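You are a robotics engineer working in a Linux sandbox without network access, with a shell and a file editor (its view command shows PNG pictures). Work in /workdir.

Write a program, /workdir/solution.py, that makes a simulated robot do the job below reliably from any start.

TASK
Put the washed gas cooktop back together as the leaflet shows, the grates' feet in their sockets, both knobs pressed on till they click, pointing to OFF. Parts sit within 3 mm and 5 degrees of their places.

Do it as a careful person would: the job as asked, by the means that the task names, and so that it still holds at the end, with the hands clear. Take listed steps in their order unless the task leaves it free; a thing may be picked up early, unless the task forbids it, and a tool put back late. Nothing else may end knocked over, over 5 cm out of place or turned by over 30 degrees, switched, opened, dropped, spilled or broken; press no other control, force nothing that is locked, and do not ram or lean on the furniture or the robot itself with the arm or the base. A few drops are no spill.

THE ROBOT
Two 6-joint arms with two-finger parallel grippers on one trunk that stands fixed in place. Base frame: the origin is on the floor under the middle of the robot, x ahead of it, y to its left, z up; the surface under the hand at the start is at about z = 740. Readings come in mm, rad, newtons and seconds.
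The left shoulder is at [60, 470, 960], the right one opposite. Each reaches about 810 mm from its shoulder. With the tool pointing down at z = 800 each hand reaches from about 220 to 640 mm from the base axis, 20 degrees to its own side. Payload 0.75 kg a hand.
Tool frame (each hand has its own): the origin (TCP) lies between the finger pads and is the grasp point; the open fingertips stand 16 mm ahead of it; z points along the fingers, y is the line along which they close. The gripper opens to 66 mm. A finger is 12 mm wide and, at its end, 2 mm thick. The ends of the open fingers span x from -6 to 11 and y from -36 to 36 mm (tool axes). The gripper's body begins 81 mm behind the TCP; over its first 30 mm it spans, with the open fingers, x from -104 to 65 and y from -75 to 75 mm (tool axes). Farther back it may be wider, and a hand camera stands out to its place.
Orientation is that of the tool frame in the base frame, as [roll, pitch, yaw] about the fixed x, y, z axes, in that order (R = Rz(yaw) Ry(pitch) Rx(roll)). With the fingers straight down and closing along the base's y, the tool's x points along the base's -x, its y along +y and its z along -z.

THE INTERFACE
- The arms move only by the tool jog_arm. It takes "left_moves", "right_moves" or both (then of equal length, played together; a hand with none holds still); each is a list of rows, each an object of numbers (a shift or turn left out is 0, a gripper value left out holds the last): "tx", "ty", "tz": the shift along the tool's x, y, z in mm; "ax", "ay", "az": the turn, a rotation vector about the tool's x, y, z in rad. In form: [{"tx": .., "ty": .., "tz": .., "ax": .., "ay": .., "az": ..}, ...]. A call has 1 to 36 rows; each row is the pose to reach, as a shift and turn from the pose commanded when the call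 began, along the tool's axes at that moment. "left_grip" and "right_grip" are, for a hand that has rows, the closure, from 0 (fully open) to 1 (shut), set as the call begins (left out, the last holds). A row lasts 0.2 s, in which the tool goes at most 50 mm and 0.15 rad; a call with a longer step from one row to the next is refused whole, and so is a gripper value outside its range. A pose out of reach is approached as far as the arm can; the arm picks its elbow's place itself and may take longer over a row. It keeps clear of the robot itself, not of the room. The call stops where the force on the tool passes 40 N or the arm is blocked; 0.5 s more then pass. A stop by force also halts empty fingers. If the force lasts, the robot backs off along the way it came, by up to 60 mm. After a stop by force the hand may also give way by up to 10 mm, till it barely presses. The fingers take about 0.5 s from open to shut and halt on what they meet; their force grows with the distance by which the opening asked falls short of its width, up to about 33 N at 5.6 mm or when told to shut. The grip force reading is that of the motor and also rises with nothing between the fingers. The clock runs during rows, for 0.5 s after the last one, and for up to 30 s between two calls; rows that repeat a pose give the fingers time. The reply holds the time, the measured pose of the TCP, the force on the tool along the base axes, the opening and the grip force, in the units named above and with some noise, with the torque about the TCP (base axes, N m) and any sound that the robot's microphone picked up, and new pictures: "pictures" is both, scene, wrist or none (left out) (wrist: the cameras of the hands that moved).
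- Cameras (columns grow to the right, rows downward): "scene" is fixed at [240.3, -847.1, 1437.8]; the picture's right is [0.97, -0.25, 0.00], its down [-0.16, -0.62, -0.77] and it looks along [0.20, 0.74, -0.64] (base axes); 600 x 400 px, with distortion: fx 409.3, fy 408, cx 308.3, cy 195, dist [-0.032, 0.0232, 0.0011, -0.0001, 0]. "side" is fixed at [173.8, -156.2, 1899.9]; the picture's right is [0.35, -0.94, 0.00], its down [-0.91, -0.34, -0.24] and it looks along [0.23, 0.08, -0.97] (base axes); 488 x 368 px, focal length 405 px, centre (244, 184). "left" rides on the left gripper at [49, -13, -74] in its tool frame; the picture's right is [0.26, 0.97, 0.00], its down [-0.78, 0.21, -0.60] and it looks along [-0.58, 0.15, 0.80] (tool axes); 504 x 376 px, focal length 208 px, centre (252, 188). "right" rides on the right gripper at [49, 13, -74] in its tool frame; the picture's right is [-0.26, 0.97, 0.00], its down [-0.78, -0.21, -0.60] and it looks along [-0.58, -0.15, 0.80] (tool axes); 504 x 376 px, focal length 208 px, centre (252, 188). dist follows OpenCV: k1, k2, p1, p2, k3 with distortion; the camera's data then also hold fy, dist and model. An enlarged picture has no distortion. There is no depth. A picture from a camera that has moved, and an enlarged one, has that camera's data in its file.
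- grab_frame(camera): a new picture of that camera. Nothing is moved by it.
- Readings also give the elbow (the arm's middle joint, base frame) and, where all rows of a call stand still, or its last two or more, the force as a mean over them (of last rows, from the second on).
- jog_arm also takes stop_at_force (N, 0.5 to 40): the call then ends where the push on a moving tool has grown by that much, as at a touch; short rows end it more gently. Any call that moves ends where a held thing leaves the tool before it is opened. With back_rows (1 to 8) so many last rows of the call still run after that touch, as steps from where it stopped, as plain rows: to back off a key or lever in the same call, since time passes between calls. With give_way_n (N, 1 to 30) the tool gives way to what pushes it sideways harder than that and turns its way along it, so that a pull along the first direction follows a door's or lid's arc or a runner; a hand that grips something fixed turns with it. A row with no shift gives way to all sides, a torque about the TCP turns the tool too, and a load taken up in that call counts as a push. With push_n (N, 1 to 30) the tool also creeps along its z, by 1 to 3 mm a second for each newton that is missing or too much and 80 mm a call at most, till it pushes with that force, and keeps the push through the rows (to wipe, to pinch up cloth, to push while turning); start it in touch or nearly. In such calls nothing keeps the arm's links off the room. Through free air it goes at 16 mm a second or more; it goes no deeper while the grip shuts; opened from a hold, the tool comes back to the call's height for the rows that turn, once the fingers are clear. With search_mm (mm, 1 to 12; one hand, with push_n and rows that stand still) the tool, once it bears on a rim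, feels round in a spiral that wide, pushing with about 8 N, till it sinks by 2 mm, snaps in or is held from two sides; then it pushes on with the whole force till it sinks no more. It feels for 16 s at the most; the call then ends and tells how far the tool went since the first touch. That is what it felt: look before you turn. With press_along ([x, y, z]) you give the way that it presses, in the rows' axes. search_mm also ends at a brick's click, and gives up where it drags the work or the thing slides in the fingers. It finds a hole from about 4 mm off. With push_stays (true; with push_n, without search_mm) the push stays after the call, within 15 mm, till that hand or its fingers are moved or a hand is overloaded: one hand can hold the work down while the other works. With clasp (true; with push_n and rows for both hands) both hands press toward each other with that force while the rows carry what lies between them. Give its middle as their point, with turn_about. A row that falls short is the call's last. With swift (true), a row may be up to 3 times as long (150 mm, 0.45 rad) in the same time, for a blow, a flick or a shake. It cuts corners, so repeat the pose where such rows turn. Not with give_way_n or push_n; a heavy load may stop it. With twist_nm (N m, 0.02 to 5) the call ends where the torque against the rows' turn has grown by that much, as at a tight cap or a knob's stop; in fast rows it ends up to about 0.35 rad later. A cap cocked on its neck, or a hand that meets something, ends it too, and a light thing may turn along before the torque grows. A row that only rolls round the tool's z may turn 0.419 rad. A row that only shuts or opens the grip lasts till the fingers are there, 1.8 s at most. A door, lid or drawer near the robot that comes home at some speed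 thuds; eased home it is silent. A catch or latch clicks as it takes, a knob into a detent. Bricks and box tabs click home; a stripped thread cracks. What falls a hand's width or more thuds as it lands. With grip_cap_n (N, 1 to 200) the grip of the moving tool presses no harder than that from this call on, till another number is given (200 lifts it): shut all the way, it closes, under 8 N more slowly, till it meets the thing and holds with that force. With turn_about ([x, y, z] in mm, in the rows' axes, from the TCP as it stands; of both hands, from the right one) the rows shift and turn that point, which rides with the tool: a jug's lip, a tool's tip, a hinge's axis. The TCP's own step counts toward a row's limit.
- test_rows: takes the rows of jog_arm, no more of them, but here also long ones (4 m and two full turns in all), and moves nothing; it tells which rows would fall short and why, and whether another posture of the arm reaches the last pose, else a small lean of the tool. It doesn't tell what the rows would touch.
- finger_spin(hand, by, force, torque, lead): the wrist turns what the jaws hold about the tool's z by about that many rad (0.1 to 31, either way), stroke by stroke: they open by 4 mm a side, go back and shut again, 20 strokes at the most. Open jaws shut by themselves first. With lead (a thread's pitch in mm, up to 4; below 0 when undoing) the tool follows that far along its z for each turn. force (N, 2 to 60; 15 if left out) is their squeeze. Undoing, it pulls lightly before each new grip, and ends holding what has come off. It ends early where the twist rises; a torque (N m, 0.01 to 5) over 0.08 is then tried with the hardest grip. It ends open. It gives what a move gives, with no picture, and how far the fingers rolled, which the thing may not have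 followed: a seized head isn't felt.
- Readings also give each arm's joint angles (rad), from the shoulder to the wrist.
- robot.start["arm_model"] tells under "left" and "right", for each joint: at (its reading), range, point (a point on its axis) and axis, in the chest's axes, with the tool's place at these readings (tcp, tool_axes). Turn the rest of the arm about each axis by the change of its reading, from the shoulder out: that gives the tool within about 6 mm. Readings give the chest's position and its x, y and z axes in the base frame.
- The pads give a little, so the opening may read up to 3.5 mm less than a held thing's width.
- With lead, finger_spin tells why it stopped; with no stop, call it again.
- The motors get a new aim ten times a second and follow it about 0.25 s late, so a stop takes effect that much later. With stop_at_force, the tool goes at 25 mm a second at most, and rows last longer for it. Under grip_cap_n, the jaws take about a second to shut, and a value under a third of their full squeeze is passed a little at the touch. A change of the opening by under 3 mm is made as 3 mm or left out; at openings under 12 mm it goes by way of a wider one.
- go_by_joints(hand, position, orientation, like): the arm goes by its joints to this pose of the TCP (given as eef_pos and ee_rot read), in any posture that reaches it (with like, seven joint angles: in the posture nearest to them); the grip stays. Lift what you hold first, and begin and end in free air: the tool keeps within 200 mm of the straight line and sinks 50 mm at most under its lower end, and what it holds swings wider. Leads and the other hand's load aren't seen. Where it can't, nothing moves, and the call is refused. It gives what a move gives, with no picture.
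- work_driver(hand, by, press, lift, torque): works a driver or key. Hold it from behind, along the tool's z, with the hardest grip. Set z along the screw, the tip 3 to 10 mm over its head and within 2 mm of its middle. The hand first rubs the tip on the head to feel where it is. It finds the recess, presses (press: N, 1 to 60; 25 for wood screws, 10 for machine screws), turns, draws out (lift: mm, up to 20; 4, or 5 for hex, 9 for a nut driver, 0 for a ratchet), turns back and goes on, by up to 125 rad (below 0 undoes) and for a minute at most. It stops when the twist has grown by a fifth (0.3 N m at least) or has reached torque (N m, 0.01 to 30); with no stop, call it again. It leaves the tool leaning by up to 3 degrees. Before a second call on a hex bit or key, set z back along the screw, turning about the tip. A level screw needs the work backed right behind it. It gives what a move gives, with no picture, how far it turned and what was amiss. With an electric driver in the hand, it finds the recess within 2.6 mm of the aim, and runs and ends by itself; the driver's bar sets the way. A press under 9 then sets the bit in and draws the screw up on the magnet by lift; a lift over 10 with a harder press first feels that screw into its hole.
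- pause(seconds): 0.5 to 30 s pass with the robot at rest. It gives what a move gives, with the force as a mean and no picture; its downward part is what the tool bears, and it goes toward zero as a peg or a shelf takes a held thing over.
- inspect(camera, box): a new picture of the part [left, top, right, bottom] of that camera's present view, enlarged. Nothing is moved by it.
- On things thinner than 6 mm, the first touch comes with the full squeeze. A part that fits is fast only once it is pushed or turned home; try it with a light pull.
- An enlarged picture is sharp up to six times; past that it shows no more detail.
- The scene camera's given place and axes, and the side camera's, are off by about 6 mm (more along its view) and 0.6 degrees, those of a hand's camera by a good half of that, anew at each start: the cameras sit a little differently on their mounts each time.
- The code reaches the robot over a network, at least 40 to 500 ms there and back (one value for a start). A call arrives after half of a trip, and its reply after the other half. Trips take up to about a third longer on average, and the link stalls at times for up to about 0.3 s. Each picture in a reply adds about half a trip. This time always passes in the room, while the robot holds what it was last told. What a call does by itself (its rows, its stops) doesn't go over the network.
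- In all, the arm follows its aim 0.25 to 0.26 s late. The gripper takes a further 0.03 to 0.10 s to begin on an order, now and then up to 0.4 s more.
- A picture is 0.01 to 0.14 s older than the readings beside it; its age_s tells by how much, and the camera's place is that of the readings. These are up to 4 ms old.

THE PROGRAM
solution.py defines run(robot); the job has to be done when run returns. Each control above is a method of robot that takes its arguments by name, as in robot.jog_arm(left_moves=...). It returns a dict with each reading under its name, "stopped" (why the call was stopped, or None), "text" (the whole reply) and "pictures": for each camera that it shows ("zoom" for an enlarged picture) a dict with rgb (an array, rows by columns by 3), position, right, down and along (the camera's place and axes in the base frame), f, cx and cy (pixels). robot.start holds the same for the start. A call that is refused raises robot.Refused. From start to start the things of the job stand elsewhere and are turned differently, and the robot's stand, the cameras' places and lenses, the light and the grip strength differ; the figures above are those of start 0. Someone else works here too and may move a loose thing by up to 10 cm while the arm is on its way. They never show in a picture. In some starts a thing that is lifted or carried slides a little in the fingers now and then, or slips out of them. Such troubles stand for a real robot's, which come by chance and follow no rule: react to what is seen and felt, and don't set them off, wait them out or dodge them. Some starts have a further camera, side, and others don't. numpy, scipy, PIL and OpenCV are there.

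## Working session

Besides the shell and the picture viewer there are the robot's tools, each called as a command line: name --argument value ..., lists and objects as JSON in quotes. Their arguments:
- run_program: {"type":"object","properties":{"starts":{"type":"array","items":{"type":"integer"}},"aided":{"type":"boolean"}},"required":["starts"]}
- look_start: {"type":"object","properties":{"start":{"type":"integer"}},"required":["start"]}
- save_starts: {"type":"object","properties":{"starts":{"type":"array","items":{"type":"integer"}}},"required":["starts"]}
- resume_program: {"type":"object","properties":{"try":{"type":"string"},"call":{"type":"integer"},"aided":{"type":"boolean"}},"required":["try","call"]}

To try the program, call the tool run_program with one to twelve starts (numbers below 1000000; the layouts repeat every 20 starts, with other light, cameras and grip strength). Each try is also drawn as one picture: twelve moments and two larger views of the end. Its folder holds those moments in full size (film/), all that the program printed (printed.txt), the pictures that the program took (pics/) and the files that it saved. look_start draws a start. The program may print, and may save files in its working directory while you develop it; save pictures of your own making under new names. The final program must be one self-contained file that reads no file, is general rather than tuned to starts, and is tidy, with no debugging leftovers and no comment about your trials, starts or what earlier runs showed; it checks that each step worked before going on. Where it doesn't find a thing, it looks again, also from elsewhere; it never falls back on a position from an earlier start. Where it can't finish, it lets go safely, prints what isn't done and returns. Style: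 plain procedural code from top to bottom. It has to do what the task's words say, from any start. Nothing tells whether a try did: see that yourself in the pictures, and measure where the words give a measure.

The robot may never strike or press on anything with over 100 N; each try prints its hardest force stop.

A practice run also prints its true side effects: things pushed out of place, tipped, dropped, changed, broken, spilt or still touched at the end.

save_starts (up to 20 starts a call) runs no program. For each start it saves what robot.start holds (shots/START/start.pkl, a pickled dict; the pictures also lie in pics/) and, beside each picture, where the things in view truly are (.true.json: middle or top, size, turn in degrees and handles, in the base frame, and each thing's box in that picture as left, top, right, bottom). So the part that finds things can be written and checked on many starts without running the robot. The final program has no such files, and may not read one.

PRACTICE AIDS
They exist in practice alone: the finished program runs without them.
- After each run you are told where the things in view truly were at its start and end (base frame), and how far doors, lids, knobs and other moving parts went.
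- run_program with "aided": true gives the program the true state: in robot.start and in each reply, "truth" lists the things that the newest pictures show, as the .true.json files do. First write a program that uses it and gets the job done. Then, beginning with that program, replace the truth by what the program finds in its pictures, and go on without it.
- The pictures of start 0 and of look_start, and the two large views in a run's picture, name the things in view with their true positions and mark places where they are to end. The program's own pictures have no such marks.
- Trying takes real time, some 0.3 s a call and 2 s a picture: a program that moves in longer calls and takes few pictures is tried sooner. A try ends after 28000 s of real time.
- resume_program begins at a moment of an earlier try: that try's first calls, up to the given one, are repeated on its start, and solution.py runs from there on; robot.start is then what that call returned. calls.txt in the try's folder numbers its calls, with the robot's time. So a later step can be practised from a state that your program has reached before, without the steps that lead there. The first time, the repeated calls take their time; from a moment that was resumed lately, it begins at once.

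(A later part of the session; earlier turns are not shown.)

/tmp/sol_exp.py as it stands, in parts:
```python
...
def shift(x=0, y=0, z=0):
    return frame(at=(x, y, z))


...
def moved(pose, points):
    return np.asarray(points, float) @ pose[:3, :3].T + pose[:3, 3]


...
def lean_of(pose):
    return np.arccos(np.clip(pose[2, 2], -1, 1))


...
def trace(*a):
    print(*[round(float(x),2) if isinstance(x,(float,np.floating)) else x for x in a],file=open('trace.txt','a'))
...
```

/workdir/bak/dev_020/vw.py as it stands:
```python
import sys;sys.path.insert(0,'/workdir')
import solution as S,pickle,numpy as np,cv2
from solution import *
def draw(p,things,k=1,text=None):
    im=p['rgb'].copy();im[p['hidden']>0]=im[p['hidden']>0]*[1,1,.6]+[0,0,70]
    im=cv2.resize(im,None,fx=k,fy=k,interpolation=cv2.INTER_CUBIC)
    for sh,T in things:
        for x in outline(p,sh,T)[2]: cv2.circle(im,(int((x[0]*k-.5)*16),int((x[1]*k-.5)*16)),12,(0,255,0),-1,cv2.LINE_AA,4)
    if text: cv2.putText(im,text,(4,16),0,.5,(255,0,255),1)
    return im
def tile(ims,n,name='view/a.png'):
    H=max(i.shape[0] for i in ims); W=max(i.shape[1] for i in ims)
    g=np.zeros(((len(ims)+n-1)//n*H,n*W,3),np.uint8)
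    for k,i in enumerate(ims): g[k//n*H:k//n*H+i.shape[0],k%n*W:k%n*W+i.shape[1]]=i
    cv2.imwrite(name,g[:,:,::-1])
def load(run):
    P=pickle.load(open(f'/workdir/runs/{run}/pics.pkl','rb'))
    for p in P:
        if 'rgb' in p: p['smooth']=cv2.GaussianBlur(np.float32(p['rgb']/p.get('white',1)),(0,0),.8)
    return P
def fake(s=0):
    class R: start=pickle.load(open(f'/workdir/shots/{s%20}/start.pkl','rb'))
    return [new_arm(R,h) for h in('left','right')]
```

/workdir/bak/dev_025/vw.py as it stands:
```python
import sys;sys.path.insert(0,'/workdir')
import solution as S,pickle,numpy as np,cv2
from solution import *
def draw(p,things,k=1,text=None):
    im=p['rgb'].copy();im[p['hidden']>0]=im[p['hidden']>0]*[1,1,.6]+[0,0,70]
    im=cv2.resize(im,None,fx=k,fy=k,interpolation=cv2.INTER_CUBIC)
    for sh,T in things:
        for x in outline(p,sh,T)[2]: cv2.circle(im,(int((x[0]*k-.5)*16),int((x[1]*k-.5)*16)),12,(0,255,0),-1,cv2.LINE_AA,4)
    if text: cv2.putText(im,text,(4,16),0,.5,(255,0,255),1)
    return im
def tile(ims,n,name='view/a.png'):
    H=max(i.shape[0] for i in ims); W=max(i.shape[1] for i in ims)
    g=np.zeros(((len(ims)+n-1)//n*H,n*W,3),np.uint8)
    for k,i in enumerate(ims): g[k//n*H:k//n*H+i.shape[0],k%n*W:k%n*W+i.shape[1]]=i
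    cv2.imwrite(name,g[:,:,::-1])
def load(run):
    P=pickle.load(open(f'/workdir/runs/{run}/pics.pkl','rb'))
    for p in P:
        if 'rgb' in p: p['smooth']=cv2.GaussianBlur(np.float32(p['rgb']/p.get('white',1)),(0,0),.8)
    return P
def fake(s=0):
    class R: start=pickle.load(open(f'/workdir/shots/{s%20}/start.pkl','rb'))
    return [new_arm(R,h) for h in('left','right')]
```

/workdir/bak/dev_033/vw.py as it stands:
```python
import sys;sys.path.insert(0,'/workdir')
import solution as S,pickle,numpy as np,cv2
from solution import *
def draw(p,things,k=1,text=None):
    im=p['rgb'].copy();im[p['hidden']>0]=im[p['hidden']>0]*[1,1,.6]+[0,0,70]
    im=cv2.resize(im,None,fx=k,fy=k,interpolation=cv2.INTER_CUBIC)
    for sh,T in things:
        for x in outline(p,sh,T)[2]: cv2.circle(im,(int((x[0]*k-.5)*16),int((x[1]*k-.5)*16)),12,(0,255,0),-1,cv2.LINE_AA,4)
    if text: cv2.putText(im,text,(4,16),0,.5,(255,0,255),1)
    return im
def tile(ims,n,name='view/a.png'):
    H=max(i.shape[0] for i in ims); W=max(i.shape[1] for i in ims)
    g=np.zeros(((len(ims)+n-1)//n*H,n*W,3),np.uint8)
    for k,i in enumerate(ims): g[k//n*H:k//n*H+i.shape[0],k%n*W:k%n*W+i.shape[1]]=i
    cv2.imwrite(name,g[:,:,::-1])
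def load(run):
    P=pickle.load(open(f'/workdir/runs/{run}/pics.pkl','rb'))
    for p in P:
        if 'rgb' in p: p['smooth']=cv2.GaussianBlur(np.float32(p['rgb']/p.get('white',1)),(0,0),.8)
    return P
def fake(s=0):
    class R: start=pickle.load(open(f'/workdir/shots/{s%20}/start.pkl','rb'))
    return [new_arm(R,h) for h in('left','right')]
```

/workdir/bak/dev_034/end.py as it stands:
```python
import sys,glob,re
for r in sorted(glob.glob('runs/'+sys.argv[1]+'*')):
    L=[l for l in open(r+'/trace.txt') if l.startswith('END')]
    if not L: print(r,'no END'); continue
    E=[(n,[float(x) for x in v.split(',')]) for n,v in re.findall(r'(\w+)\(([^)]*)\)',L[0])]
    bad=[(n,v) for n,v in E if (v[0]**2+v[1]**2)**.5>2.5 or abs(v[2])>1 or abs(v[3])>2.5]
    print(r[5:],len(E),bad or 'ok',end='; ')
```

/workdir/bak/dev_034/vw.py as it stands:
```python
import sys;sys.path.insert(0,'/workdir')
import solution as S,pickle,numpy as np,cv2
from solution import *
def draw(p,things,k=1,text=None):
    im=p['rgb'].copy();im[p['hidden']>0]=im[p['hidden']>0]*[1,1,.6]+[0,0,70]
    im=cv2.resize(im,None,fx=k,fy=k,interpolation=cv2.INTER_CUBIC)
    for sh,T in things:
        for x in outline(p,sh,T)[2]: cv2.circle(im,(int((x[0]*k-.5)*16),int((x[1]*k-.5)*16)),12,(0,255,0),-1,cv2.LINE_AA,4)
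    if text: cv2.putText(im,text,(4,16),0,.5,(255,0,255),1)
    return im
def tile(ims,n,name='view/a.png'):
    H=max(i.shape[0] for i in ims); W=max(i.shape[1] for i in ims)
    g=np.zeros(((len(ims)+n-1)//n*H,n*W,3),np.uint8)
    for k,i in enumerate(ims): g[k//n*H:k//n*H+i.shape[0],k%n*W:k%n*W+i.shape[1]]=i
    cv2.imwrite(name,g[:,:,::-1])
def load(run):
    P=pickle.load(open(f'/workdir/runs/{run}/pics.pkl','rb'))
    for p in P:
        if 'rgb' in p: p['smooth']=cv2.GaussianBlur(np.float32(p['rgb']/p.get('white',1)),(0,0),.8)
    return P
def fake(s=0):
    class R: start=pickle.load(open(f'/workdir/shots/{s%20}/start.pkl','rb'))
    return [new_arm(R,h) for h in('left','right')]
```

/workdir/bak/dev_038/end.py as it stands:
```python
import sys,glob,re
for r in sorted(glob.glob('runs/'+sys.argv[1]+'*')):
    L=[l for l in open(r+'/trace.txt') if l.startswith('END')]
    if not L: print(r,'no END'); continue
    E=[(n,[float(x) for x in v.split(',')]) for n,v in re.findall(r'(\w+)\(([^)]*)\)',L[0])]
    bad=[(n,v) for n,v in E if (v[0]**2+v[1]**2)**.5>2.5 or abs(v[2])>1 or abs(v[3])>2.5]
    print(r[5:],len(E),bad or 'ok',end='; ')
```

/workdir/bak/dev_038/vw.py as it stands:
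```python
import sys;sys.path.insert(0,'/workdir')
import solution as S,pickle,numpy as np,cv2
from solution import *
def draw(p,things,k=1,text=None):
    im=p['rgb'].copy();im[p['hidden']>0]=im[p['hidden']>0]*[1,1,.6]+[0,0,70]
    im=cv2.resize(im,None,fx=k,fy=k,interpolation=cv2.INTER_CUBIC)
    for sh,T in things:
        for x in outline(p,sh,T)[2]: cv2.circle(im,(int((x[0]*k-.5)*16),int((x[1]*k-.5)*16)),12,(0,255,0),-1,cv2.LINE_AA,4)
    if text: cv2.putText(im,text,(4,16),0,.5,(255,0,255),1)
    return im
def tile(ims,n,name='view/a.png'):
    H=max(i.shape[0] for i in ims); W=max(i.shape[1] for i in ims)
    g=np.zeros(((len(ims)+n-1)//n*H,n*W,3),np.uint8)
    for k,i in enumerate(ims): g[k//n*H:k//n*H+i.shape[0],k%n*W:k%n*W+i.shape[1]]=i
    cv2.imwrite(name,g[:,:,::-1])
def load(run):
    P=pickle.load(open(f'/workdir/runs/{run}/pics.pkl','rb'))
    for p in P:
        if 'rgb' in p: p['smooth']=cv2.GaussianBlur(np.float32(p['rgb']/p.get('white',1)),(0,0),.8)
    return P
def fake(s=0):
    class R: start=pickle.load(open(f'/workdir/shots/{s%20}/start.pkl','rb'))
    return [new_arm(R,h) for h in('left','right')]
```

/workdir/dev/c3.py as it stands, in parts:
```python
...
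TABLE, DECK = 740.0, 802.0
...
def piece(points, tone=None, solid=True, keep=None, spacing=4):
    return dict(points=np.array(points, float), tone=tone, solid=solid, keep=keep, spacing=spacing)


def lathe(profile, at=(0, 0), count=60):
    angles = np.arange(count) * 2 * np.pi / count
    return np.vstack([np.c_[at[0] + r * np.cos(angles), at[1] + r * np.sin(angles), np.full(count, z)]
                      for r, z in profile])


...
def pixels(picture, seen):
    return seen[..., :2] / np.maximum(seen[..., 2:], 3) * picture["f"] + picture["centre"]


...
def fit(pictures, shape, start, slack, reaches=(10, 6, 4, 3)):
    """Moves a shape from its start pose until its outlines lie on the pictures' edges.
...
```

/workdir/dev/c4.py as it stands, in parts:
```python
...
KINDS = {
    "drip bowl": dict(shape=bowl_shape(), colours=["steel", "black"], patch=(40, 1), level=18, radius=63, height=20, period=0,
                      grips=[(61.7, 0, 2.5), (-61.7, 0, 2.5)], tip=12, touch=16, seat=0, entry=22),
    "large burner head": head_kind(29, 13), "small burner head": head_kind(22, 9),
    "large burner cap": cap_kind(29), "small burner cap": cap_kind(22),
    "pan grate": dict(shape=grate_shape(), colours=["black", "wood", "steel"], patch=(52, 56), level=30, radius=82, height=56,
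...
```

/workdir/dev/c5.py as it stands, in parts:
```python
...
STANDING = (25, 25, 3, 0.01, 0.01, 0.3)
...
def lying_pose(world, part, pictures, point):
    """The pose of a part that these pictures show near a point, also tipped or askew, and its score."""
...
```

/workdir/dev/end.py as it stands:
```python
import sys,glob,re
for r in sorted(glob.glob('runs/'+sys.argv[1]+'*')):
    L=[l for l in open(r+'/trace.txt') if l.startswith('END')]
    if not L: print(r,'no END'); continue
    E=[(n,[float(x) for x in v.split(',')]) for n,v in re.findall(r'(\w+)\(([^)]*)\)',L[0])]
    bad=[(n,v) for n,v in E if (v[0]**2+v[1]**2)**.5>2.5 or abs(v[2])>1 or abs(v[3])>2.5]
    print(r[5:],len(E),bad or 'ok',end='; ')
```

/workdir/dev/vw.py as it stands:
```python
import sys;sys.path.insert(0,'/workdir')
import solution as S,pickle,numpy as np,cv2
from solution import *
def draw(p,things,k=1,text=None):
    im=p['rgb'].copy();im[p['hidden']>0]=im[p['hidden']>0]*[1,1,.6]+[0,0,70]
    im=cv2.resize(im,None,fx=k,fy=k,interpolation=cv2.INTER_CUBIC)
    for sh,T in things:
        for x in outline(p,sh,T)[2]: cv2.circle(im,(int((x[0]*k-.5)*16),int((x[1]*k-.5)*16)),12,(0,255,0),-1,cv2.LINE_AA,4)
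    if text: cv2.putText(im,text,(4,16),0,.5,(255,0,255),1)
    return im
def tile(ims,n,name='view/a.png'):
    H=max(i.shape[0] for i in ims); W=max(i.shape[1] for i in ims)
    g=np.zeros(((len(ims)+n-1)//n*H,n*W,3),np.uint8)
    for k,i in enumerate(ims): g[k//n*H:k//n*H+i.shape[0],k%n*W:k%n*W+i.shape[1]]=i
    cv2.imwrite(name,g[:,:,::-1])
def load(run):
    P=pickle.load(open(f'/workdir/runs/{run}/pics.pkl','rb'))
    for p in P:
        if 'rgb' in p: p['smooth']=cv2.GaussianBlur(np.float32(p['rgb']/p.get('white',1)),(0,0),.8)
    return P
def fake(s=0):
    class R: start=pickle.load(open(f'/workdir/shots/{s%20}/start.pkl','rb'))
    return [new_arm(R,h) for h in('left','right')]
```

run_program --starts '[92,93,94,95,96,97,98,99,100,101,102,103]' --aided true

```text
start 92: the program ran to its end; ended at 1306 s after 481 calls; force stops 0; side effects: none; picture: runs/038_start92/film.png
truly, at the start (base frame, mm): gas cooktop middle [514.0, 2.0, 782.0], turned -87.0 degrees; drip bowl middle [348.0, 335.0, 750.0], turned 89.0 degrees; large burner head middle [297.0, -171.0, 753.0], turned -87.0 degrees; large burner cap middle [298.0, 88.0, 747.0], turned -72.0 degrees; pan grate middle [569.0, 425.0, 768.0], turned 112.0 degrees; drip bowl middle [363.0, -357.0, 750.0], turned 176.0 degrees; small burner head middle [282.0, 469.0, 753.0], turned -75.0 degrees; small burner cap middle [295.0, 8.0, 747.0], turned 9.0 degrees; pan grate middle [557.0, -332.0, 768.0], turned -102.0 degrees; burner knob middle [373.0, 455.0, 753.0], turned 8.0 degrees; burner knob middle [393.0, -478.0, 753.0], turned 83.0 degrees
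truly, at the end (base frame, mm): gas cooktop middle [514.0, 2.0, 782.0], turned -87.0 degrees; drip bowl middle [527.0, 104.0, 812.0], turned -8.0 degrees; large burner head middle [526.0, 103.0, 825.0], turned -83.0 degrees; large burner cap middle [525.0, 103.0, 839.0], turned -97.0 degrees; pan grate middle [528.0, 103.0, 830.0], turned 93.0 degrees; drip bowl middle [537.0, -98.0, 812.0], turned -70.0 degrees; small burner head middle [537.0, -97.0, 825.0], turned 133.0 degrees; small burner cap middle [538.0, -97.0, 839.0], turned -45.0 degrees; pan grate middle [537.0, -97.0, 830.0], turned -87.0 degrees; burner knob middle [400.0, 96.0, 817.0], turned -86.0 degrees; burner knob middle [410.0, -104.0, 817.0], turned -85.0 degrees
The cooktop is put together.

start 93: the program ran to its end; ended at 1492 s after 514 calls; force stops 0; side effects: none; picture: runs/038_start93/film.png
truly, at the start (base frame, mm): gas cooktop middle [532.0, -59.0, 782.0], turned -84.0 degrees; drip bowl middle [320.0, 243.0, 750.0], turned 88.0 degrees; large burner head middle [293.0, -241.0, 753.0], turned -92.0 degrees; large burner cap middle [319.0, 76.0, 747.0], turned 106.0 degrees; pan grate middle [544.0, 343.0, 768.0], turned 62.0 degrees; drip bowl middle [372.0, -359.0, 750.0], turned -88.0 degrees; small burner head middle [373.0, 366.0, 753.0], turned -93.0 degrees; small burner cap middle [319.0, -138.0, 747.0], turned -6.0 degrees; pan grate middle [562.0, -403.0, 768.0], turned -5.0 degrees; burner knob middle [360.0, 433.0, 753.0], turned 169.0 degrees; burner knob middle [343.0, -512.0, 753.0], turned 70.0 degrees
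truly, at the end (base frame, mm): gas cooktop middle [532.0, -59.0, 782.0], turned -84.0 degrees; drip bowl middle [540.0, 42.0, 812.0], turned -176.0 degrees; large burner head middle [540.0, 41.0, 825.0], turned -101.0 degrees; large burner cap middle [540.0, 41.0, 839.0], turned 82.0 degrees; pan grate middle [540.0, 43.0, 830.0], turned 96.0 degrees; drip bowl middle [561.0, -156.0, 812.0], turned 2.0 degrees; small burner head middle [561.0, -157.0, 825.0], turned -157.0 degrees; small burner cap middle [561.0, -156.0, 839.0], turned 16.0 degrees; pan grate middle [562.0, -156.0, 830.0], turned 6.0 degrees; burner knob middle [413.0, 28.0, 817.0], turned -83.0 degrees; burner knob middle [435.0, -170.0, 817.0], turned -83.0 degrees
The cooktop is put together.

start 94: the program ran to its end; ended at 1230 s after 470 calls; force stops 0; side effects: none; picture: runs/038_start94/film.png
truly, at the start (base frame, mm): gas cooktop middle [586.0, 24.0, 782.0], turned -92.0 degrees; drip bowl middle [396.0, 343.0, 750.0], turned -135.0 degrees; large burner head middle [350.0, -139.0, 753.0], turned -94.0 degrees; large burner cap middle [326.0, 60.0, 747.0], turned 7.0 degrees; pan grate middle [619.0, 394.0, 768.0], turned -137.0 degrees; drip bowl middle [413.0, -328.0, 750.0], turned -68.0 degrees; small burner head middle [392.0, 176.0, 753.0], turned -147.0 degrees; small burner cap middle [332.0, -59.0, 747.0], turned 20.0 degrees; pan grate middle [648.0, -307.0, 768.0], turned -88.0 degrees; burner knob middle [357.0, 544.0, 753.0], turned -95.0 degrees; burner knob middle [367.0, -448.0, 753.0], turned -12.0 degrees
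truly, at the end (base frame, mm): gas cooktop middle [586.0, 24.0, 782.0], turned -92.0 degrees; drip bowl middle [607.0, 124.0, 812.0], turned -59.0 degrees; large burner head middle [607.0, 124.0, 825.0], turned -73.0 degrees; large burner cap middle [608.0, 124.0, 839.0], turned 78.0 degrees; pan grate middle [607.0, 124.0, 830.0], turned 178.0 degrees; drip bowl middle [601.0, -75.0, 812.0], turned -139.0 degrees; small burner head middle [601.0, -76.0, 825.0], turned -137.0 degrees; small burner cap middle [601.0, -76.0, 839.0], turned -37.0 degrees; pan grate middle [600.0, -77.0, 830.0], turned -92.0 degrees; burner knob middle [480.0, 128.0, 817.0], turned -92.0 degrees; burner knob middle [473.0, -72.0, 817.0], turned -92.0 degrees
Trying again: the drip bowl has slipped out of the fingers.
The cooktop is put together.

start 95: the program ran to its end; ended at 1011 s after 416 calls; force stops 0; side effects: none; picture: runs/038_start95/film.png
truly, at the start (base frame, mm): gas cooktop middle [524.0, -4.0, 782.0], turned -87.0 degrees; drip bowl middle [379.0, 308.0, 750.0], turned -93.0 degrees; large burner head middle [299.0, -158.0, 753.0], turned -67.0 degrees; large burner cap middle [311.0, 46.0, 747.0], turned -84.0 degrees; pan grate middle [609.0, 379.0, 768.0], turned -18.0 degrees; drip bowl middle [423.0, -323.0, 750.0], turned 99.0 degrees; small burner head middle [303.0, 170.0, 753.0], turned -81.0 degrees; small burner cap middle [317.0, -31.0, 747.0], turned -102.0 degrees; pan grate middle [607.0, -398.0, 768.0], turned -95.0 degrees; burner knob middle [279.0, 436.0, 753.0], turned 19.0 degrees; burner knob middle [398.0, -452.0, 753.0], turned 36.0 degrees
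truly, at the end (base frame, mm): gas cooktop middle [524.0, -4.0, 782.0], turned -87.0 degrees; drip bowl middle [537.0, 97.0, 812.0], turned 172.0 degrees; large burner head middle [537.0, 98.0, 825.0], turned -4.0 degrees; large burner cap middle [537.0, 98.0, 839.0], turned -95.0 degrees; pan grate middle [537.0, 97.0, 830.0], turned -87.0 degrees; drip bowl middle [547.0, -102.0, 812.0], turned 21.0 degrees; small burner head middle [547.0, -102.0, 825.0], turned -150.0 degrees; small burner cap middle [547.0, -102.0, 839.0], turned -98.0 degrees; pan grate middle [546.0, -103.0, 830.0], turned -87.0 degrees; burner knob middle [410.0, 90.0, 817.0], turned -86.0 degrees; burner knob middle [420.0, -109.0, 817.0], turned -87.0 degrees
The cooktop is put together.

start 96: the program ran to its end; ended at 1192 s after 469 calls; force stops 0; side effects: none; picture: runs/038_start96/film.png
truly, at the start (base frame, mm): gas cooktop middle [523.0, 0.0, 782.0], turned -93.0 degrees; drip bowl middle [361.0, 315.0, 750.0], turned -84.0 degrees; large burner head middle [302.0, -150.0, 753.0], turned -63.0 degrees; large burner cap middle [318.0, 38.0, 747.0], turned -105.0 degrees; pan grate middle [653.0, 378.0, 768.0], turned 29.0 degrees; drip bowl middle [362.0, -311.0, 750.0], turned -117.0 degrees; small burner head middle [285.0, 154.0, 753.0], turned -17.0 degrees; small burner cap middle [290.0, -66.0, 747.0], turned 169.0 degrees; pan grate middle [576.0, -362.0, 768.0], turned 59.0 degrees; burner knob middle [482.0, 320.0, 753.0], turned 56.0 degrees; burner knob middle [409.0, -495.0, 753.0], turned 149.0 degrees
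truly, at the end (base frame, mm): gas cooktop middle [523.0, 0.0, 782.0], turned -93.0 degrees; drip bowl middle [546.0, 99.0, 812.0], turned -175.0 degrees; large burner head middle [546.0, 99.0, 825.0], turned -16.0 degrees; large burner cap middle [546.0, 99.0, 839.0], turned -130.0 degrees; pan grate middle [545.0, 98.0, 830.0], turned -3.0 degrees; drip bowl middle [536.0, -101.0, 812.0], turned 169.0 degrees; small burner head middle [536.0, -101.0, 825.0], turned -93.0 degrees; small burner cap middle [536.0, -100.0, 839.0], turned 108.0 degrees; pan grate middle [536.0, -100.0, 830.0], turned 87.0 degrees; burner knob middle [419.0, 105.0, 817.0], turned -94.0 degrees; burner knob middle [409.0, -94.0, 817.0], turned -93.0 degrees
Trying again: the left arm was stopped on its way.
The cooktop is put together.

start 97: the program ran to its end; ended at 1152 s after 470 calls; force stops 0; side effects: none; picture: runs/038_start97/film.png
truly, at the start (base frame, mm): gas cooktop middle [519.0, 37.0, 782.0], turned -89.0 degrees; drip bowl middle [350.0, 393.0, 750.0], turned -102.0 degrees; large burner head middle [284.0, -102.0, 753.0], turned -68.0 degrees; large burner cap middle [313.0, 66.0, 747.0], turned -83.0 degrees; pan grate middle [596.0, 472.0, 768.0], turned 141.0 degrees; drip bowl middle [379.0, -267.0, 750.0], turned -90.0 degrees; small burner head middle [291.0, 162.0, 753.0], turned -85.0 degrees; small burner cap middle [279.0, -11.0, 747.0], turned -60.0 degrees; pan grate middle [551.0, -280.0, 768.0], turned 173.0 degrees; burner knob middle [403.0, 562.0, 753.0], turned -166.0 degrees; burner knob middle [336.0, -427.0, 753.0], turned -93.0 degrees
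truly, at the end (base frame, mm): gas cooktop middle [519.0, 37.0, 782.0], turned -89.0 degrees; drip bowl middle [535.0, 138.0, 812.0], turned -40.0 degrees; large burner head middle [536.0, 138.0, 825.0], turned -12.0 degrees; large burner cap middle [536.0, 138.0, 839.0], turned -85.0 degrees; pan grate middle [536.0, 138.0, 830.0], turned 91.0 degrees; drip bowl middle [539.0, -62.0, 812.0], turned -10.0 degrees; small burner head middle [538.0, -62.0, 825.0], turned -143.0 degrees; small burner cap middle [539.0, -62.0, 839.0], turned -109.0 degrees; pan grate middle [539.0, -62.0, 830.0], turned -179.0 degrees; burner knob middle [409.0, 135.0, 817.0], turned -89.0 degrees; burner knob middle [412.0, -65.0, 817.0], turned -89.0 degrees
Trying again: the large burner head is not where it was.
The cooktop is put together.

start 98: the program ran to its end; ended at 1234 s after 478 calls; force stops 0; side effects: none; picture: runs/038_start98/film.png
truly, at the start (base frame, mm): gas cooktop middle [555.0, 35.0, 782.0], turned -90.0 degrees; drip bowl middle [371.0, 353.0, 750.0], turned 160.0 degrees; large burner head middle [340.0, -73.0, 753.0], turned -135.0 degrees; large burner cap middle [358.0, 143.0, 747.0], turned 94.0 degrees; pan grate middle [723.0, 363.0, 768.0], turned 176.0 degrees; drip bowl middle [419.0, -314.0, 750.0], turned -92.0 degrees; small burner head middle [308.0, 225.0, 753.0], turned 179.0 degrees; small burner cap middle [361.0, 21.0, 747.0], turned 61.0 degrees; pan grate middle [652.0, -365.0, 768.0], turned -29.0 degrees; burner knob middle [577.0, 342.0, 753.0], turned 160.0 degrees; burner knob middle [395.0, -453.0, 753.0], turned -56.0 degrees
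truly, at the end (base frame, mm): gas cooktop middle [555.0, 35.0, 782.0], turned -90.0 degrees; drip bowl middle [574.0, 136.0, 812.0], turned 55.0 degrees; large burner head middle [574.0, 135.0, 825.0], turned -104.0 degrees; large burner cap middle [573.0, 135.0, 839.0], turned 68.0 degrees; pan grate middle [573.0, 134.0, 830.0], turned 179.0 degrees; drip bowl middle [571.0, -66.0, 812.0], turned -165.0 degrees; small burner head middle [572.0, -65.0, 825.0], turned 88.0 degrees; small burner cap middle [572.0, -66.0, 839.0], turned 77.0 degrees; pan grate middle [571.0, -65.0, 830.0], turned 0.0 degrees; burner knob middle [447.0, 136.0, 817.0], turned -90.0 degrees; burner knob middle [445.0, -64.0, 817.0], turned -91.0 degrees
Trying again: the drip bowl is not where it was.
The cooktop is put together.

start 99: the program ran to its end; ended at 1369 s after 512 calls; force stops 0; side effects: none; picture: runs/038_start99/film.png
truly, at the start (base frame, mm): gas cooktop middle [601.0, 12.0, 782.0], turned -91.0 degrees; drip bowl middle [508.0, 372.0, 750.0], turned -89.0 degrees; large burner head middle [376.0, -122.0, 753.0], turned 91.0 degrees; large burner cap middle [411.0, 101.0, 747.0], turned -3.0 degrees; pan grate middle [757.0, 355.0, 768.0], turned -17.0 degrees; drip bowl middle [474.0, -296.0, 750.0], turned -97.0 degrees; small burner head middle [384.0, 188.0, 753.0], turned -28.0 degrees; small burner cap middle [371.0, 23.0, 747.0], turned -44.0 degrees; pan grate middle [686.0, -332.0, 768.0], turned -55.0 degrees; burner knob middle [401.0, 331.0, 753.0], turned 17.0 degrees; burner knob middle [393.0, -443.0, 753.0], turned 25.0 degrees
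truly, at the end (base frame, mm): gas cooktop middle [601.0, 12.0, 782.0], turned -91.0 degrees; drip bowl middle [622.0, 112.0, 812.0], turned 161.0 degrees; large burner head middle [622.0, 111.0, 825.0], turned 107.0 degrees; large burner cap middle [622.0, 111.0, 839.0], turned -38.0 degrees; pan grate middle [621.0, 112.0, 830.0], turned -1.0 degrees; drip bowl middle [619.0, -88.0, 812.0], turned -158.0 degrees; small burner head middle [618.0, -88.0, 825.0], turned -28.0 degrees; small burner cap middle [617.0, -88.0, 839.0], turned -107.0 degrees; pan grate middle [617.0, -88.0, 830.0], turned -92.0 degrees; burner knob middle [494.0, 114.0, 817.0], turned -91.0 degrees; burner knob middle [490.0, -86.0, 817.0], turned -91.0 degrees
The cooktop is put together.

start 100: the program ran to its end; ended at 1218 s after 498 calls; force stops 0; side effects: none; picture: runs/038_start100/film.png
truly, at the start (base frame, mm): gas cooktop middle [512.0, -2.0, 782.0], turned -89.0 degrees; drip bowl middle [353.0, 293.0, 750.0], turned 105.0 degrees; large burner head middle [318.0, -143.0, 753.0], turned 168.0 degrees; large burner cap middle [293.0, 59.0, 747.0], turned 57.0 degrees; pan grate middle [652.0, 339.0, 768.0], turned 66.0 degrees; drip bowl middle [374.0, -361.0, 750.0], turned -105.0 degrees; small burner head middle [328.0, 161.0, 753.0], turned -77.0 degrees; small burner cap middle [249.0, -58.0, 747.0], turned 134.0 degrees; pan grate middle [615.0, -345.0, 768.0], turned 165.0 degrees; burner knob middle [520.0, 501.0, 753.0], turned 80.0 degrees; burner knob middle [420.0, -483.0, 753.0], turned 20.0 degrees
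truly, at the end (base frame, mm): gas cooktop middle [512.0, -2.0, 782.0], turned -89.0 degrees; drip bowl middle [530.0, 97.0, 812.0], turned 170.0 degrees; large burner head middle [530.0, 98.0, 825.0], turned -161.0 degrees; large burner cap middle [531.0, 98.0, 839.0], turned 104.0 degrees; pan grate middle [529.0, 98.0, 830.0], turned 91.0 degrees; drip bowl middle [531.0, -103.0, 812.0], turned 177.0 degrees; small burner head middle [531.0, -102.0, 825.0], turned -88.0 degrees; small burner cap middle [532.0, -102.0, 839.0], turned 42.0 degrees; pan grate middle [531.0, -102.0, 830.0], turned -180.0 degrees; burner knob middle [402.0, 97.0, 817.0], turned -90.0 degrees; burner knob middle [404.0, -103.0, 817.0], turned -89.0 degrees
Trying again: the drip bowl is not where it was.
The cooktop is put together.

start 101: the program ran to its end; ended at 1392 s after 493 calls; force stops 0; side effects: none; picture: runs/038_start101/film.png
truly, at the start (base frame, mm): gas cooktop middle [554.0, 149.0, 782.0], turned -90.0 degrees; drip bowl middle [350.0, 532.0, 750.0], turned -178.0 degrees; large burner head middle [355.0, -41.0, 753.0], turned 172.0 degrees; large burner cap middle [349.0, 193.0, 747.0], turned -116.0 degrees; pan grate middle [619.0, 475.0, 768.0], turned 9.0 degrees; drip bowl middle [436.0, -180.0, 750.0], turned -95.0 degrees; small burner head middle [380.0, 396.0, 753.0], turned 35.0 degrees; small burner cap middle [339.0, 95.0, 747.0], turned 91.0 degrees; pan grate middle [683.0, -177.0, 768.0], turned 102.0 degrees; burner knob middle [546.0, 650.0, 753.0], turned 162.0 degrees; burner knob middle [325.0, -327.0, 753.0], turned -45.0 degrees
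truly, at the end (base frame, mm): gas cooktop middle [554.0, 149.0, 782.0], turned -90.0 degrees; drip bowl middle [571.0, 249.0, 812.0], turned 89.0 degrees; large burner head middle [571.0, 249.0, 825.0], turned -171.0 degrees; large burner cap middle [572.0, 249.0, 839.0], turned -131.0 degrees; pan grate middle [571.0, 249.0, 830.0], turned 0.0 degrees; drip bowl middle [574.0, 50.0, 812.0], turned -175.0 degrees; small burner head middle [573.0, 49.0, 825.0], turned 62.0 degrees; small burner cap middle [573.0, 49.0, 839.0], turned 44.0 degrees; pan grate middle [572.0, 49.0, 830.0], turned 90.0 degrees; burner knob middle [444.0, 248.0, 817.0], turned -90.0 degrees; burner knob middle [446.0, 48.0, 817.0], turned -90.0 degrees
Trying again: the drip bowl has slipped out of the fingers.
The cooktop is put together.

start 102: the program ran to its end; ended at 1168 s after 460 calls; force stops 0; side effects: none; picture: runs/038_start102/film.png
truly, at the start (base frame, mm): gas cooktop middle [541.0, -60.0, 782.0], turned -93.0 degrees; drip bowl middle [375.0, 264.0, 750.0], turned -73.0 degrees; large burner head middle [327.0, -175.0, 753.0], turned -83.0 degrees; large burner cap middle [293.0, 33.0, 747.0], turned -103.0 degrees; pan grate middle [595.0, 303.0, 768.0], turned -69.0 degrees; drip bowl middle [334.0, -366.0, 750.0], turned -105.0 degrees; small burner head middle [317.0, 136.0, 753.0], turned -17.0 degrees; small burner cap middle [333.0, -94.0, 747.0], turned 111.0 degrees; pan grate middle [579.0, -451.0, 768.0], turned 67.0 degrees; burner knob middle [379.0, 490.0, 753.0], turned 91.0 degrees; burner knob middle [406.0, -527.0, 753.0], turned -43.0 degrees
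truly, at the end (base frame, mm): gas cooktop middle [541.0, -60.0, 782.0], turned -93.0 degrees; drip bowl middle [565.0, 38.0, 812.0], turned 8.0 degrees; large burner head middle [565.0, 38.0, 825.0], turned -18.0 degrees; large burner cap middle [565.0, 38.0, 839.0], turned -30.0 degrees; pan grate middle [566.0, 38.0, 830.0], turned -94.0 degrees; drip bowl middle [554.0, -162.0, 812.0], turned -25.0 degrees; small burner head middle [553.0, -161.0, 825.0], turned -67.0 degrees; small burner cap middle [554.0, -162.0, 839.0], turned 109.0 degrees; pan grate middle [552.0, -162.0, 830.0], turned 86.0 degrees; burner knob middle [438.0, 46.0, 817.0], turned -94.0 degrees; burner knob middle [426.0, -154.0, 817.0], turned -94.0 degrees
Trying again: the pan grate has slipped out of the fingers.
The cooktop is put together.

start 103: the program ran to its end; ended at 1341 s after 503 calls; force stops 0; side effects: none; picture: runs/038_start103/film.png
truly, at the start (base frame, mm): gas cooktop middle [563.0, 23.0, 782.0], turned -91.0 degrees; drip bowl middle [387.0, 384.0, 750.0], turned -77.0 degrees; large burner head middle [374.0, -143.0, 753.0], turned -95.0 degrees; large burner cap middle [360.0, 83.0, 747.0], turned -95.0 degrees; pan grate middle [644.0, 404.0, 768.0], turned -125.0 degrees; drip bowl middle [435.0, -268.0, 750.0], turned -176.0 degrees; small burner head middle [381.0, 224.0, 753.0], turned 3.0 degrees; small burner cap middle [339.0, -48.0, 747.0], turned -69.0 degrees; pan grate middle [646.0, -324.0, 768.0], turned 121.0 degrees; burner knob middle [490.0, 530.0, 753.0], turned 43.0 degrees; burner knob middle [384.0, -472.0, 753.0], turned -79.0 degrees
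truly, at the end (base frame, mm): gas cooktop middle [563.0, 23.0, 782.0], turned -91.0 degrees; drip bowl middle [582.0, 122.0, 812.0], turned 161.0 degrees; large burner head middle [583.0, 123.0, 825.0], turned -49.0 degrees; large burner cap middle [582.0, 123.0, 839.0], turned -112.0 degrees; pan grate middle [582.0, 124.0, 830.0], turned 179.0 degrees; drip bowl middle [581.0, -78.0, 812.0], turned 123.0 degrees; small burner head middle [579.0, -77.0, 825.0], turned 30.0 degrees; small burner cap middle [579.0, -76.0, 839.0], turned -43.0 degrees; pan grate middle [579.0, -78.0, 830.0], turned 179.0 degrees; burner knob middle [456.0, 125.0, 817.0], turned -90.0 degrees; burner knob middle [452.0, -75.0, 817.0], turned -91.0 degrees
Trying again: the small burner head is not where it was.
Trying again: the small burner head has turned too far in the fingers.
The cooktop is put together.
```

```bash
cd /workdir && python3 dev/end.py 038 | cut -c1-600; echo; python3 dev/st.py 038 | grep -v "top 0...$" | cut -c1-200; grep -v seen runs/038_start96/trace.txt | grep -B8 -A4 TROUBLE | cut -c1-170; grep -v "seen\|top" runs/038_start103/trace.txt | grep -B24 "TROUBLE.*turned" | cut -c1-150
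```

```text
038_start100 10 [('capL', [0.3, 2.7, 0.0, 0.0])]; 038_start101 10 ok; 038_start102 10 ok; 038_start103 10 ok; 038_start92 10 ok; 038_start93 10 ok; 038_start94 10 ok; 038_start95 10 ok; 038_start96 10 ok; 038_start97 10 ok; 038_start98 10 ok; 038_start99 10 ok; 

100 drip bowl l l c0 l6 seat t156 look [0.98, 0.07] TROUBLE the drip bowl is not where it was 164.0
101 drip bowl l l c0 l2 seat t140 ! 186 [] stopped in row 6 (left hand): the held thing left the tool; t TROUBLE the drip bowl has slipped out of the fingers 186.3
102 large burner cap l l c3 l26 seat t556 held 0.51
102 pan grate r r c0 l10 seat t797 ! 833 [] stopped in row 7 (right hand): the held thing left the tool;  TROUBLE the pan grate has slipped out of the fingers 832.7
103 small burner head r r c2 l26 seat t514 look [0.97, 0.15] TROUBLE the small burner head is not where it was 535.5
103 small burner head r r c2 l26 seat t568 look [0.71, 0.64, 0.39] held 0.52 TROUBLE the small burner head has turned too far in the fingers 628.5
92 large burner cap l l c1 l10 seat t626 tries 2 held 0.54
94 drip bowl r r c3 l22 seat t225 ! 272 [] stopped in row 9 (right hand): the held thing left the tool;  TROUBLE the drip bowl has slipped out of the fingers 272.4
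96 small burner head r r c2 l30 seat t433 grip [0.2, -1.2, -1.9, 42.2]
96 large burner cap l l c1 l18 seat t539 ! 587 [] stopped in row 5 (left hand): the held thing left the tool; t TROUBLE the left arm was stopped on its way 586.7
97 large burner head l l c0 l18 seat t306 look [0.96, 0.0] TROUBLE the large burner head is not where it was 323.7
98 drip bowl r r c2 l18 seat t230 look [0.81, 0.02] TROUBLE the drip bowl is not where it was 246.5
98 burner knob l l c2 l10 seat t999 grip [0.3, -0.6, 1.9, 14.3]
    look 0.99 [ 0.7 -0.5 -0.1] [-0.1 -0.2 -0. ]
    look 0.98 [ 0.2 -0.2 -0. ] [0.2 0.1 0. ]
    look 0.97 [0.1 0.1 0.3] [-0.   0.2  0. ]
  grip [0.8 0.4 0.7] 57.6
    held 0.88 0.9 57.6
  lift 54.21 [-0.5 50.3  9.2  5.   5.5 -7.9]
    held 0.92 0.92 57.6
   ! 587 [] stopped in row 5 (left hand): the held thing left the tool; the commanded pose is now the measured one
TROUBLE the left arm was stopped on its way 586.7
  anchor False [ 8.6  2.2 -3.3 -4.3 -6.5 11. ]
    lying large burner cap [100. 100. 100.] [318.4  62.4 738.4] 1.19 ['black', 'black', 'black']
large burner cap left left 0.87 18.0 (0, 0, 58) seat t 612.7
    look 0.99 [ 0.5 -1.2  0. ] [ 0.2 -0.1 -0. ]
    held 1.0 1.0 42.4
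    held 1.0 1.0 42.4
  at [-2.5 -1.2 92.5] [-0.2  0.1  0.2] [ 0.4 -0.9  1.2]
    held 0.89 0.93 42.4
  at [-1.2 -1.1 31. ] [-0.1  0.2 -0.2] [0.5 0.  0.4]
    held 1.0 1.0 42.4
  at [0.6 0.7 4.8] [-0. -0. -0.] [-1.3  2.6  0.6]
    held 0.96 1.0 42.4
  at [0.5 0.6 0.9] [0. 0. 0.] [-3.3  4.4  0.2]
small burner head right right 1.72 26.0 (0, 0, 44) seat t 514.4
    look 0.97 [-0.   0.9  0.2] [ 0.2  0.1 -0. ]
    look 0.15 [ 4.4 20.5 12.8] [ 7.6 -4.1 -0.3]
TROUBLE the small burner head is not where it was 535.5
  anchor False [-0.6 16.   5.1 -0.1 -2.5 -1.3]
    lying small burner head [ 97.  89. 100.] [340.5   9.9 744.1] 31.61 ['brass', 'brass', 'brass']
small burner head right right 1.53 26.0 (0, 0, 44) seat t 568.5
    look 0.71 [0.4 1.6 4.6] [ 1.5 -2.8  2. ]
    look 0.64 [0.8 1.2 0.1] [ 2.7 -4.5  3.4]
    look 0.39 [ 2.9  2.5 -2.9] [ 5.3 -5.3  4.9]
  grip [-0.4 -0.2 -0.8] 44.8
    held 0.31 0.52 [-7.8  0.1  7.7] [ -1.4 -23.1   1.1] 44.8
  lift 51.24 [-0.9 53.2 16.1 -0.9 -3.1  7.6]
    held 0.61 0.63 44.8
    held 0.58 0.74 44.8
TROUBLE the small burner head has turned too far in the fingers 628.5
```

```bash
cd /workdir && cat > dev/a41.py <<'E'
from vw import *
import sys
P=load(sys.argv[1]); a,b=float(sys.argv[2]),float(sys.argv[3]); ims=[]
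for p in P:
    if a<=p['t']<=b and p['tag'] in('look','lying','held') and len(ims)<12:
        T=p['found']; u,v=pixels(p,moved(inv(p['pose']),T[:3,3])).astype(int)*2
        u=np.clip(u,170,838);v=np.clip(v,130,622)
        im=draw(p,[(KINDS[p['name']]['shape'],T)],2)[v-130:v+130,u-170:u+170].copy()
        cv2.putText(im,'%s %.0f'%(p['tag'],p['t']),(4,16),0,.5,(255,0,255),1); ims.append(im)
tile(ims,4)
E
python3 dev/a41.py 038_start103 515 632; grep -v "seen\|top" runs/038_start103/trace.txt | grep -A22 "TROUBLE.*turned" | cut -c1-150
```

```text
TROUBLE the small burner head has turned too far in the fingers 628.5
    held 0.51 0.65 44.8
  at [ 1.3 -0.7 93.4] [ 0.  -0.5  0. ] [0.3 1.7 1.5]
    held 0.54 0.64 44.8
  at [ 1.  -0.9 32.3] [ 0.  -0.5  0. ] [ 0.  -1.   0.5]
    held 0.47 0.63 44.8
  at [0.9 0.2 6.9] [ 0.1 -0.3 -0.2] [ 0.1 -0.3  0. ]
    held 0.47 0.61 44.8
  at [ 1.7 -0.3  1.2] [ 0.  -0.1  0.1] [-2.  -2.7  3.2]
small burner head right right 3.16 22.0 (0, 0, 44) seat t 684.6
  anchor False [-0.5  1.4  0.4  5.3  1.5 -2.9]
    look 0.96 [-4.   9.1 -1.3] [2.3 1.3 0. ]
    look 0.97 [ 0.1 -0.1  0.5] [-0.2 -0.4 -0. ]
    look 0.99 [ 0.1 -0.1  0. ] [-0.5 -0.7 -0. ]
  grip [ 0.2  0.4 -0.8] 42.1
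    held 0.98 0.94 42.1
  lift 57.31 [-1.8 40.3 10.8  3.9  1.4  3.4]
    held 0.98 1.0 42.1
    held 0.98 0.98 42.1
  at [-18.7   4.2  87.2] [0.  0.2 0.2] [-4.9 -3.5 -1.7]
    held 0.87 0.98 42.1
  at [-10.    1.9  37.9] [0.2 0.9 0.1] [-5.8 -3.7 -0.8]
    held 0.94 0.96 42.1
```

View /workdir/view/a.png

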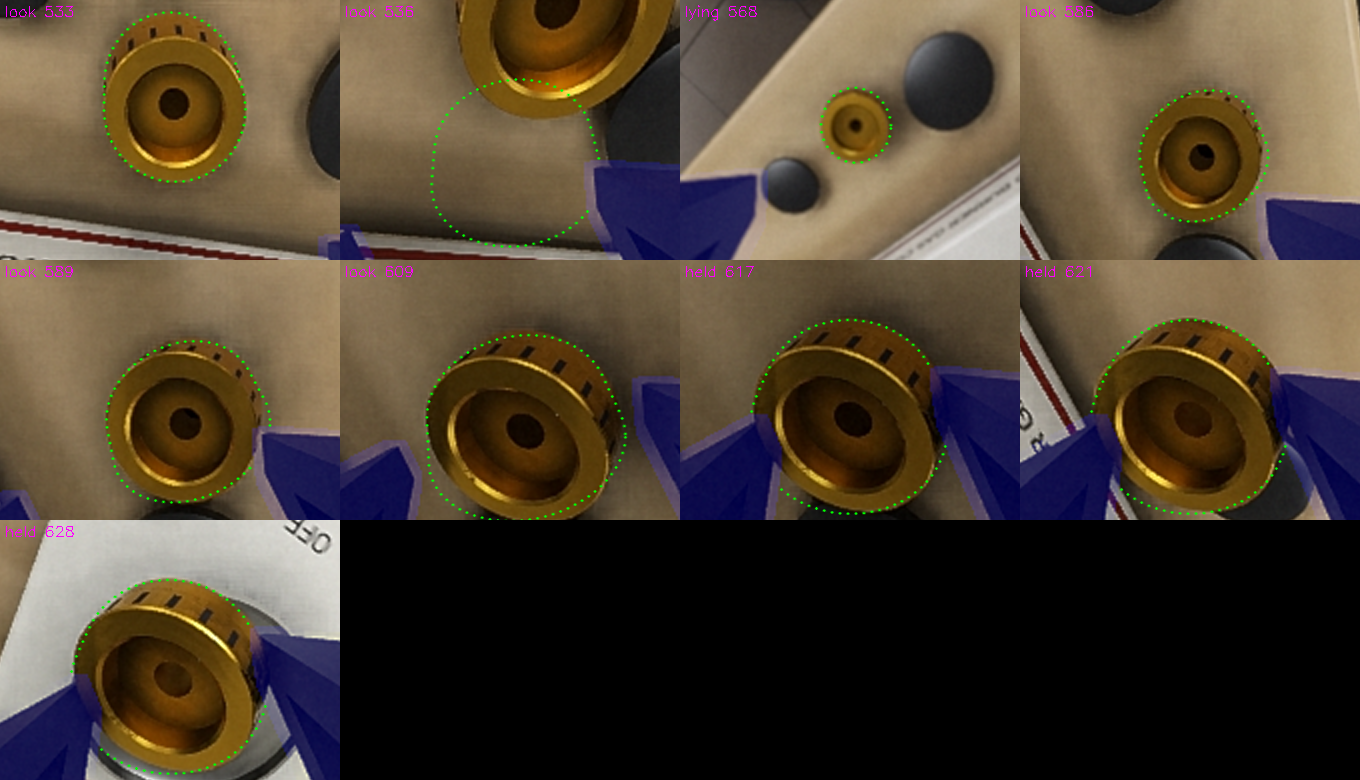

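```bash
cd /workdir && cat > dev/a42.py <<'E'
from vw import *
import glob,sys,os
from multiprocessing import Pool
S.trace=lambda *a:None; S.keep=lambda *a,**k:None
def one(r):
    out=[]
    if not os.path.exists(r+'/trace.txt') or not any('lying' in l and 'head' in l for l in open(r+'/trace.txt')): return out
    P=load(r[5:])
    for i,L in enumerate(P):
        if L['tag']=='lying' and 'head' in L['name']:
            V=[p for p in P[:i] if p['tag']=='survey'][-3:]
            k=KINDS[L['name']]; R=k['radius']; sh=k['shape'][:2]; line=[r[5:],L['name'][:5],'old %.0f'%np.degrees(lean_of(L['found']))]
            W=dict(cooktop=V[0]['cooktop'],parts=[])
            for form in (sh,sh+[piece(lathe([(R-6.3,26)]),'any',False,spacing=2)]):
                k['shape']=form
                T,s=lying_pose(W,dict(name=L['name']),V,L['point'])
                U=fit(V,form,shift(*moved(T,(0,0,20))[:2],TABLE),STANDING,(8,5,3,3))[0]
                su=np.mean([fit([p],form,U,(2,2,2,.03,.03,.03),(4,3))[1] for p in V])
                line.append('| lean %.0f z %.0f s %.2f upright %.2f'%(np.degrees(lean_of(T)),T[2,3],s,su))
            k['shape']=sh
            out.append(' '.join(line))
    return out
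if __name__=='__main__':
    for o in Pool(2).map(one,sorted(glob.glob('runs/027*')+glob.glob('runs/03[2-9]*')),1):
        for l in o: print(l)
E
time python3 dev/a42.py
```

```text
027_start49 small old 40 | lean 40 z 746 s 0.98 upright 0.65 | lean 41 z 747 s 0.78 upright 0.56
032_start43 small old 39 | lean 39 z 744 s 1.00 upright 0.60 | lean 39 z 743 s 0.87 upright 0.47
032_start53 large old 4 | lean 4 z 741 s 0.97 upright 0.93 | lean 2 z 739 s 0.77 upright 0.75
032_start53 small old 2 | lean 2 z 739 s 0.92 upright 0.89 | lean 3 z 738 s 0.87 upright 0.85
033_start64 small old 41 | lean 41 z 742 s 1.00 upright 0.51 | lean 41 z 742 s 0.80 upright 0.46
033_start67 large old 0 | lean 0 z 738 s 1.00 upright 1.00 | lean 3 z 738 s 0.98 upright 0.98
035_start10 large old 2 | lean 2 z 739 s 1.00 upright 1.00 | lean 2 z 737 s 0.88 upright 0.89
035_start16 small old 42 | lean 42 z 745 s 0.99 upright 0.92 | lean 37 z 744 s 0.92 upright 0.71
035_start74 small old 41 | lean 41 z 745 s 0.94 upright 0.81 | lean 41 z 745 s 0.90 upright 0.58
036_start83 large old 3 | lean 3 z 738 s 0.99 upright 0.97 | lean 3 z 739 s 0.90 upright 0.86
036_start85 large old 4 | lean 4 z 737 s 1.00 upright 1.00 | lean 3 z 736 s 0.86 upright 0.83
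036_start92 small old 42 | lean 42 z 742 s 1.00 upright 0.85 | lean 6 z 738 s 0.69 upright 0.67
037_start92 small old 44 | lean 44 z 745 s 1.00 upright 0.82 | lean 22 z 742 s 0.67 upright 0.62
038_start103 small old 32 | lean 32 z 744 s 0.95 upright 0.99 | lean 5 z 740 s 0.86 upright 0.83
038_start97 large old 2 | lean 2 z 738 s 1.00 upright 1.00 | lean 3 z 737 s 0.93 upright 0.97
real	0m37.360s
user	1m1.165s
sys	0m7.415s
```

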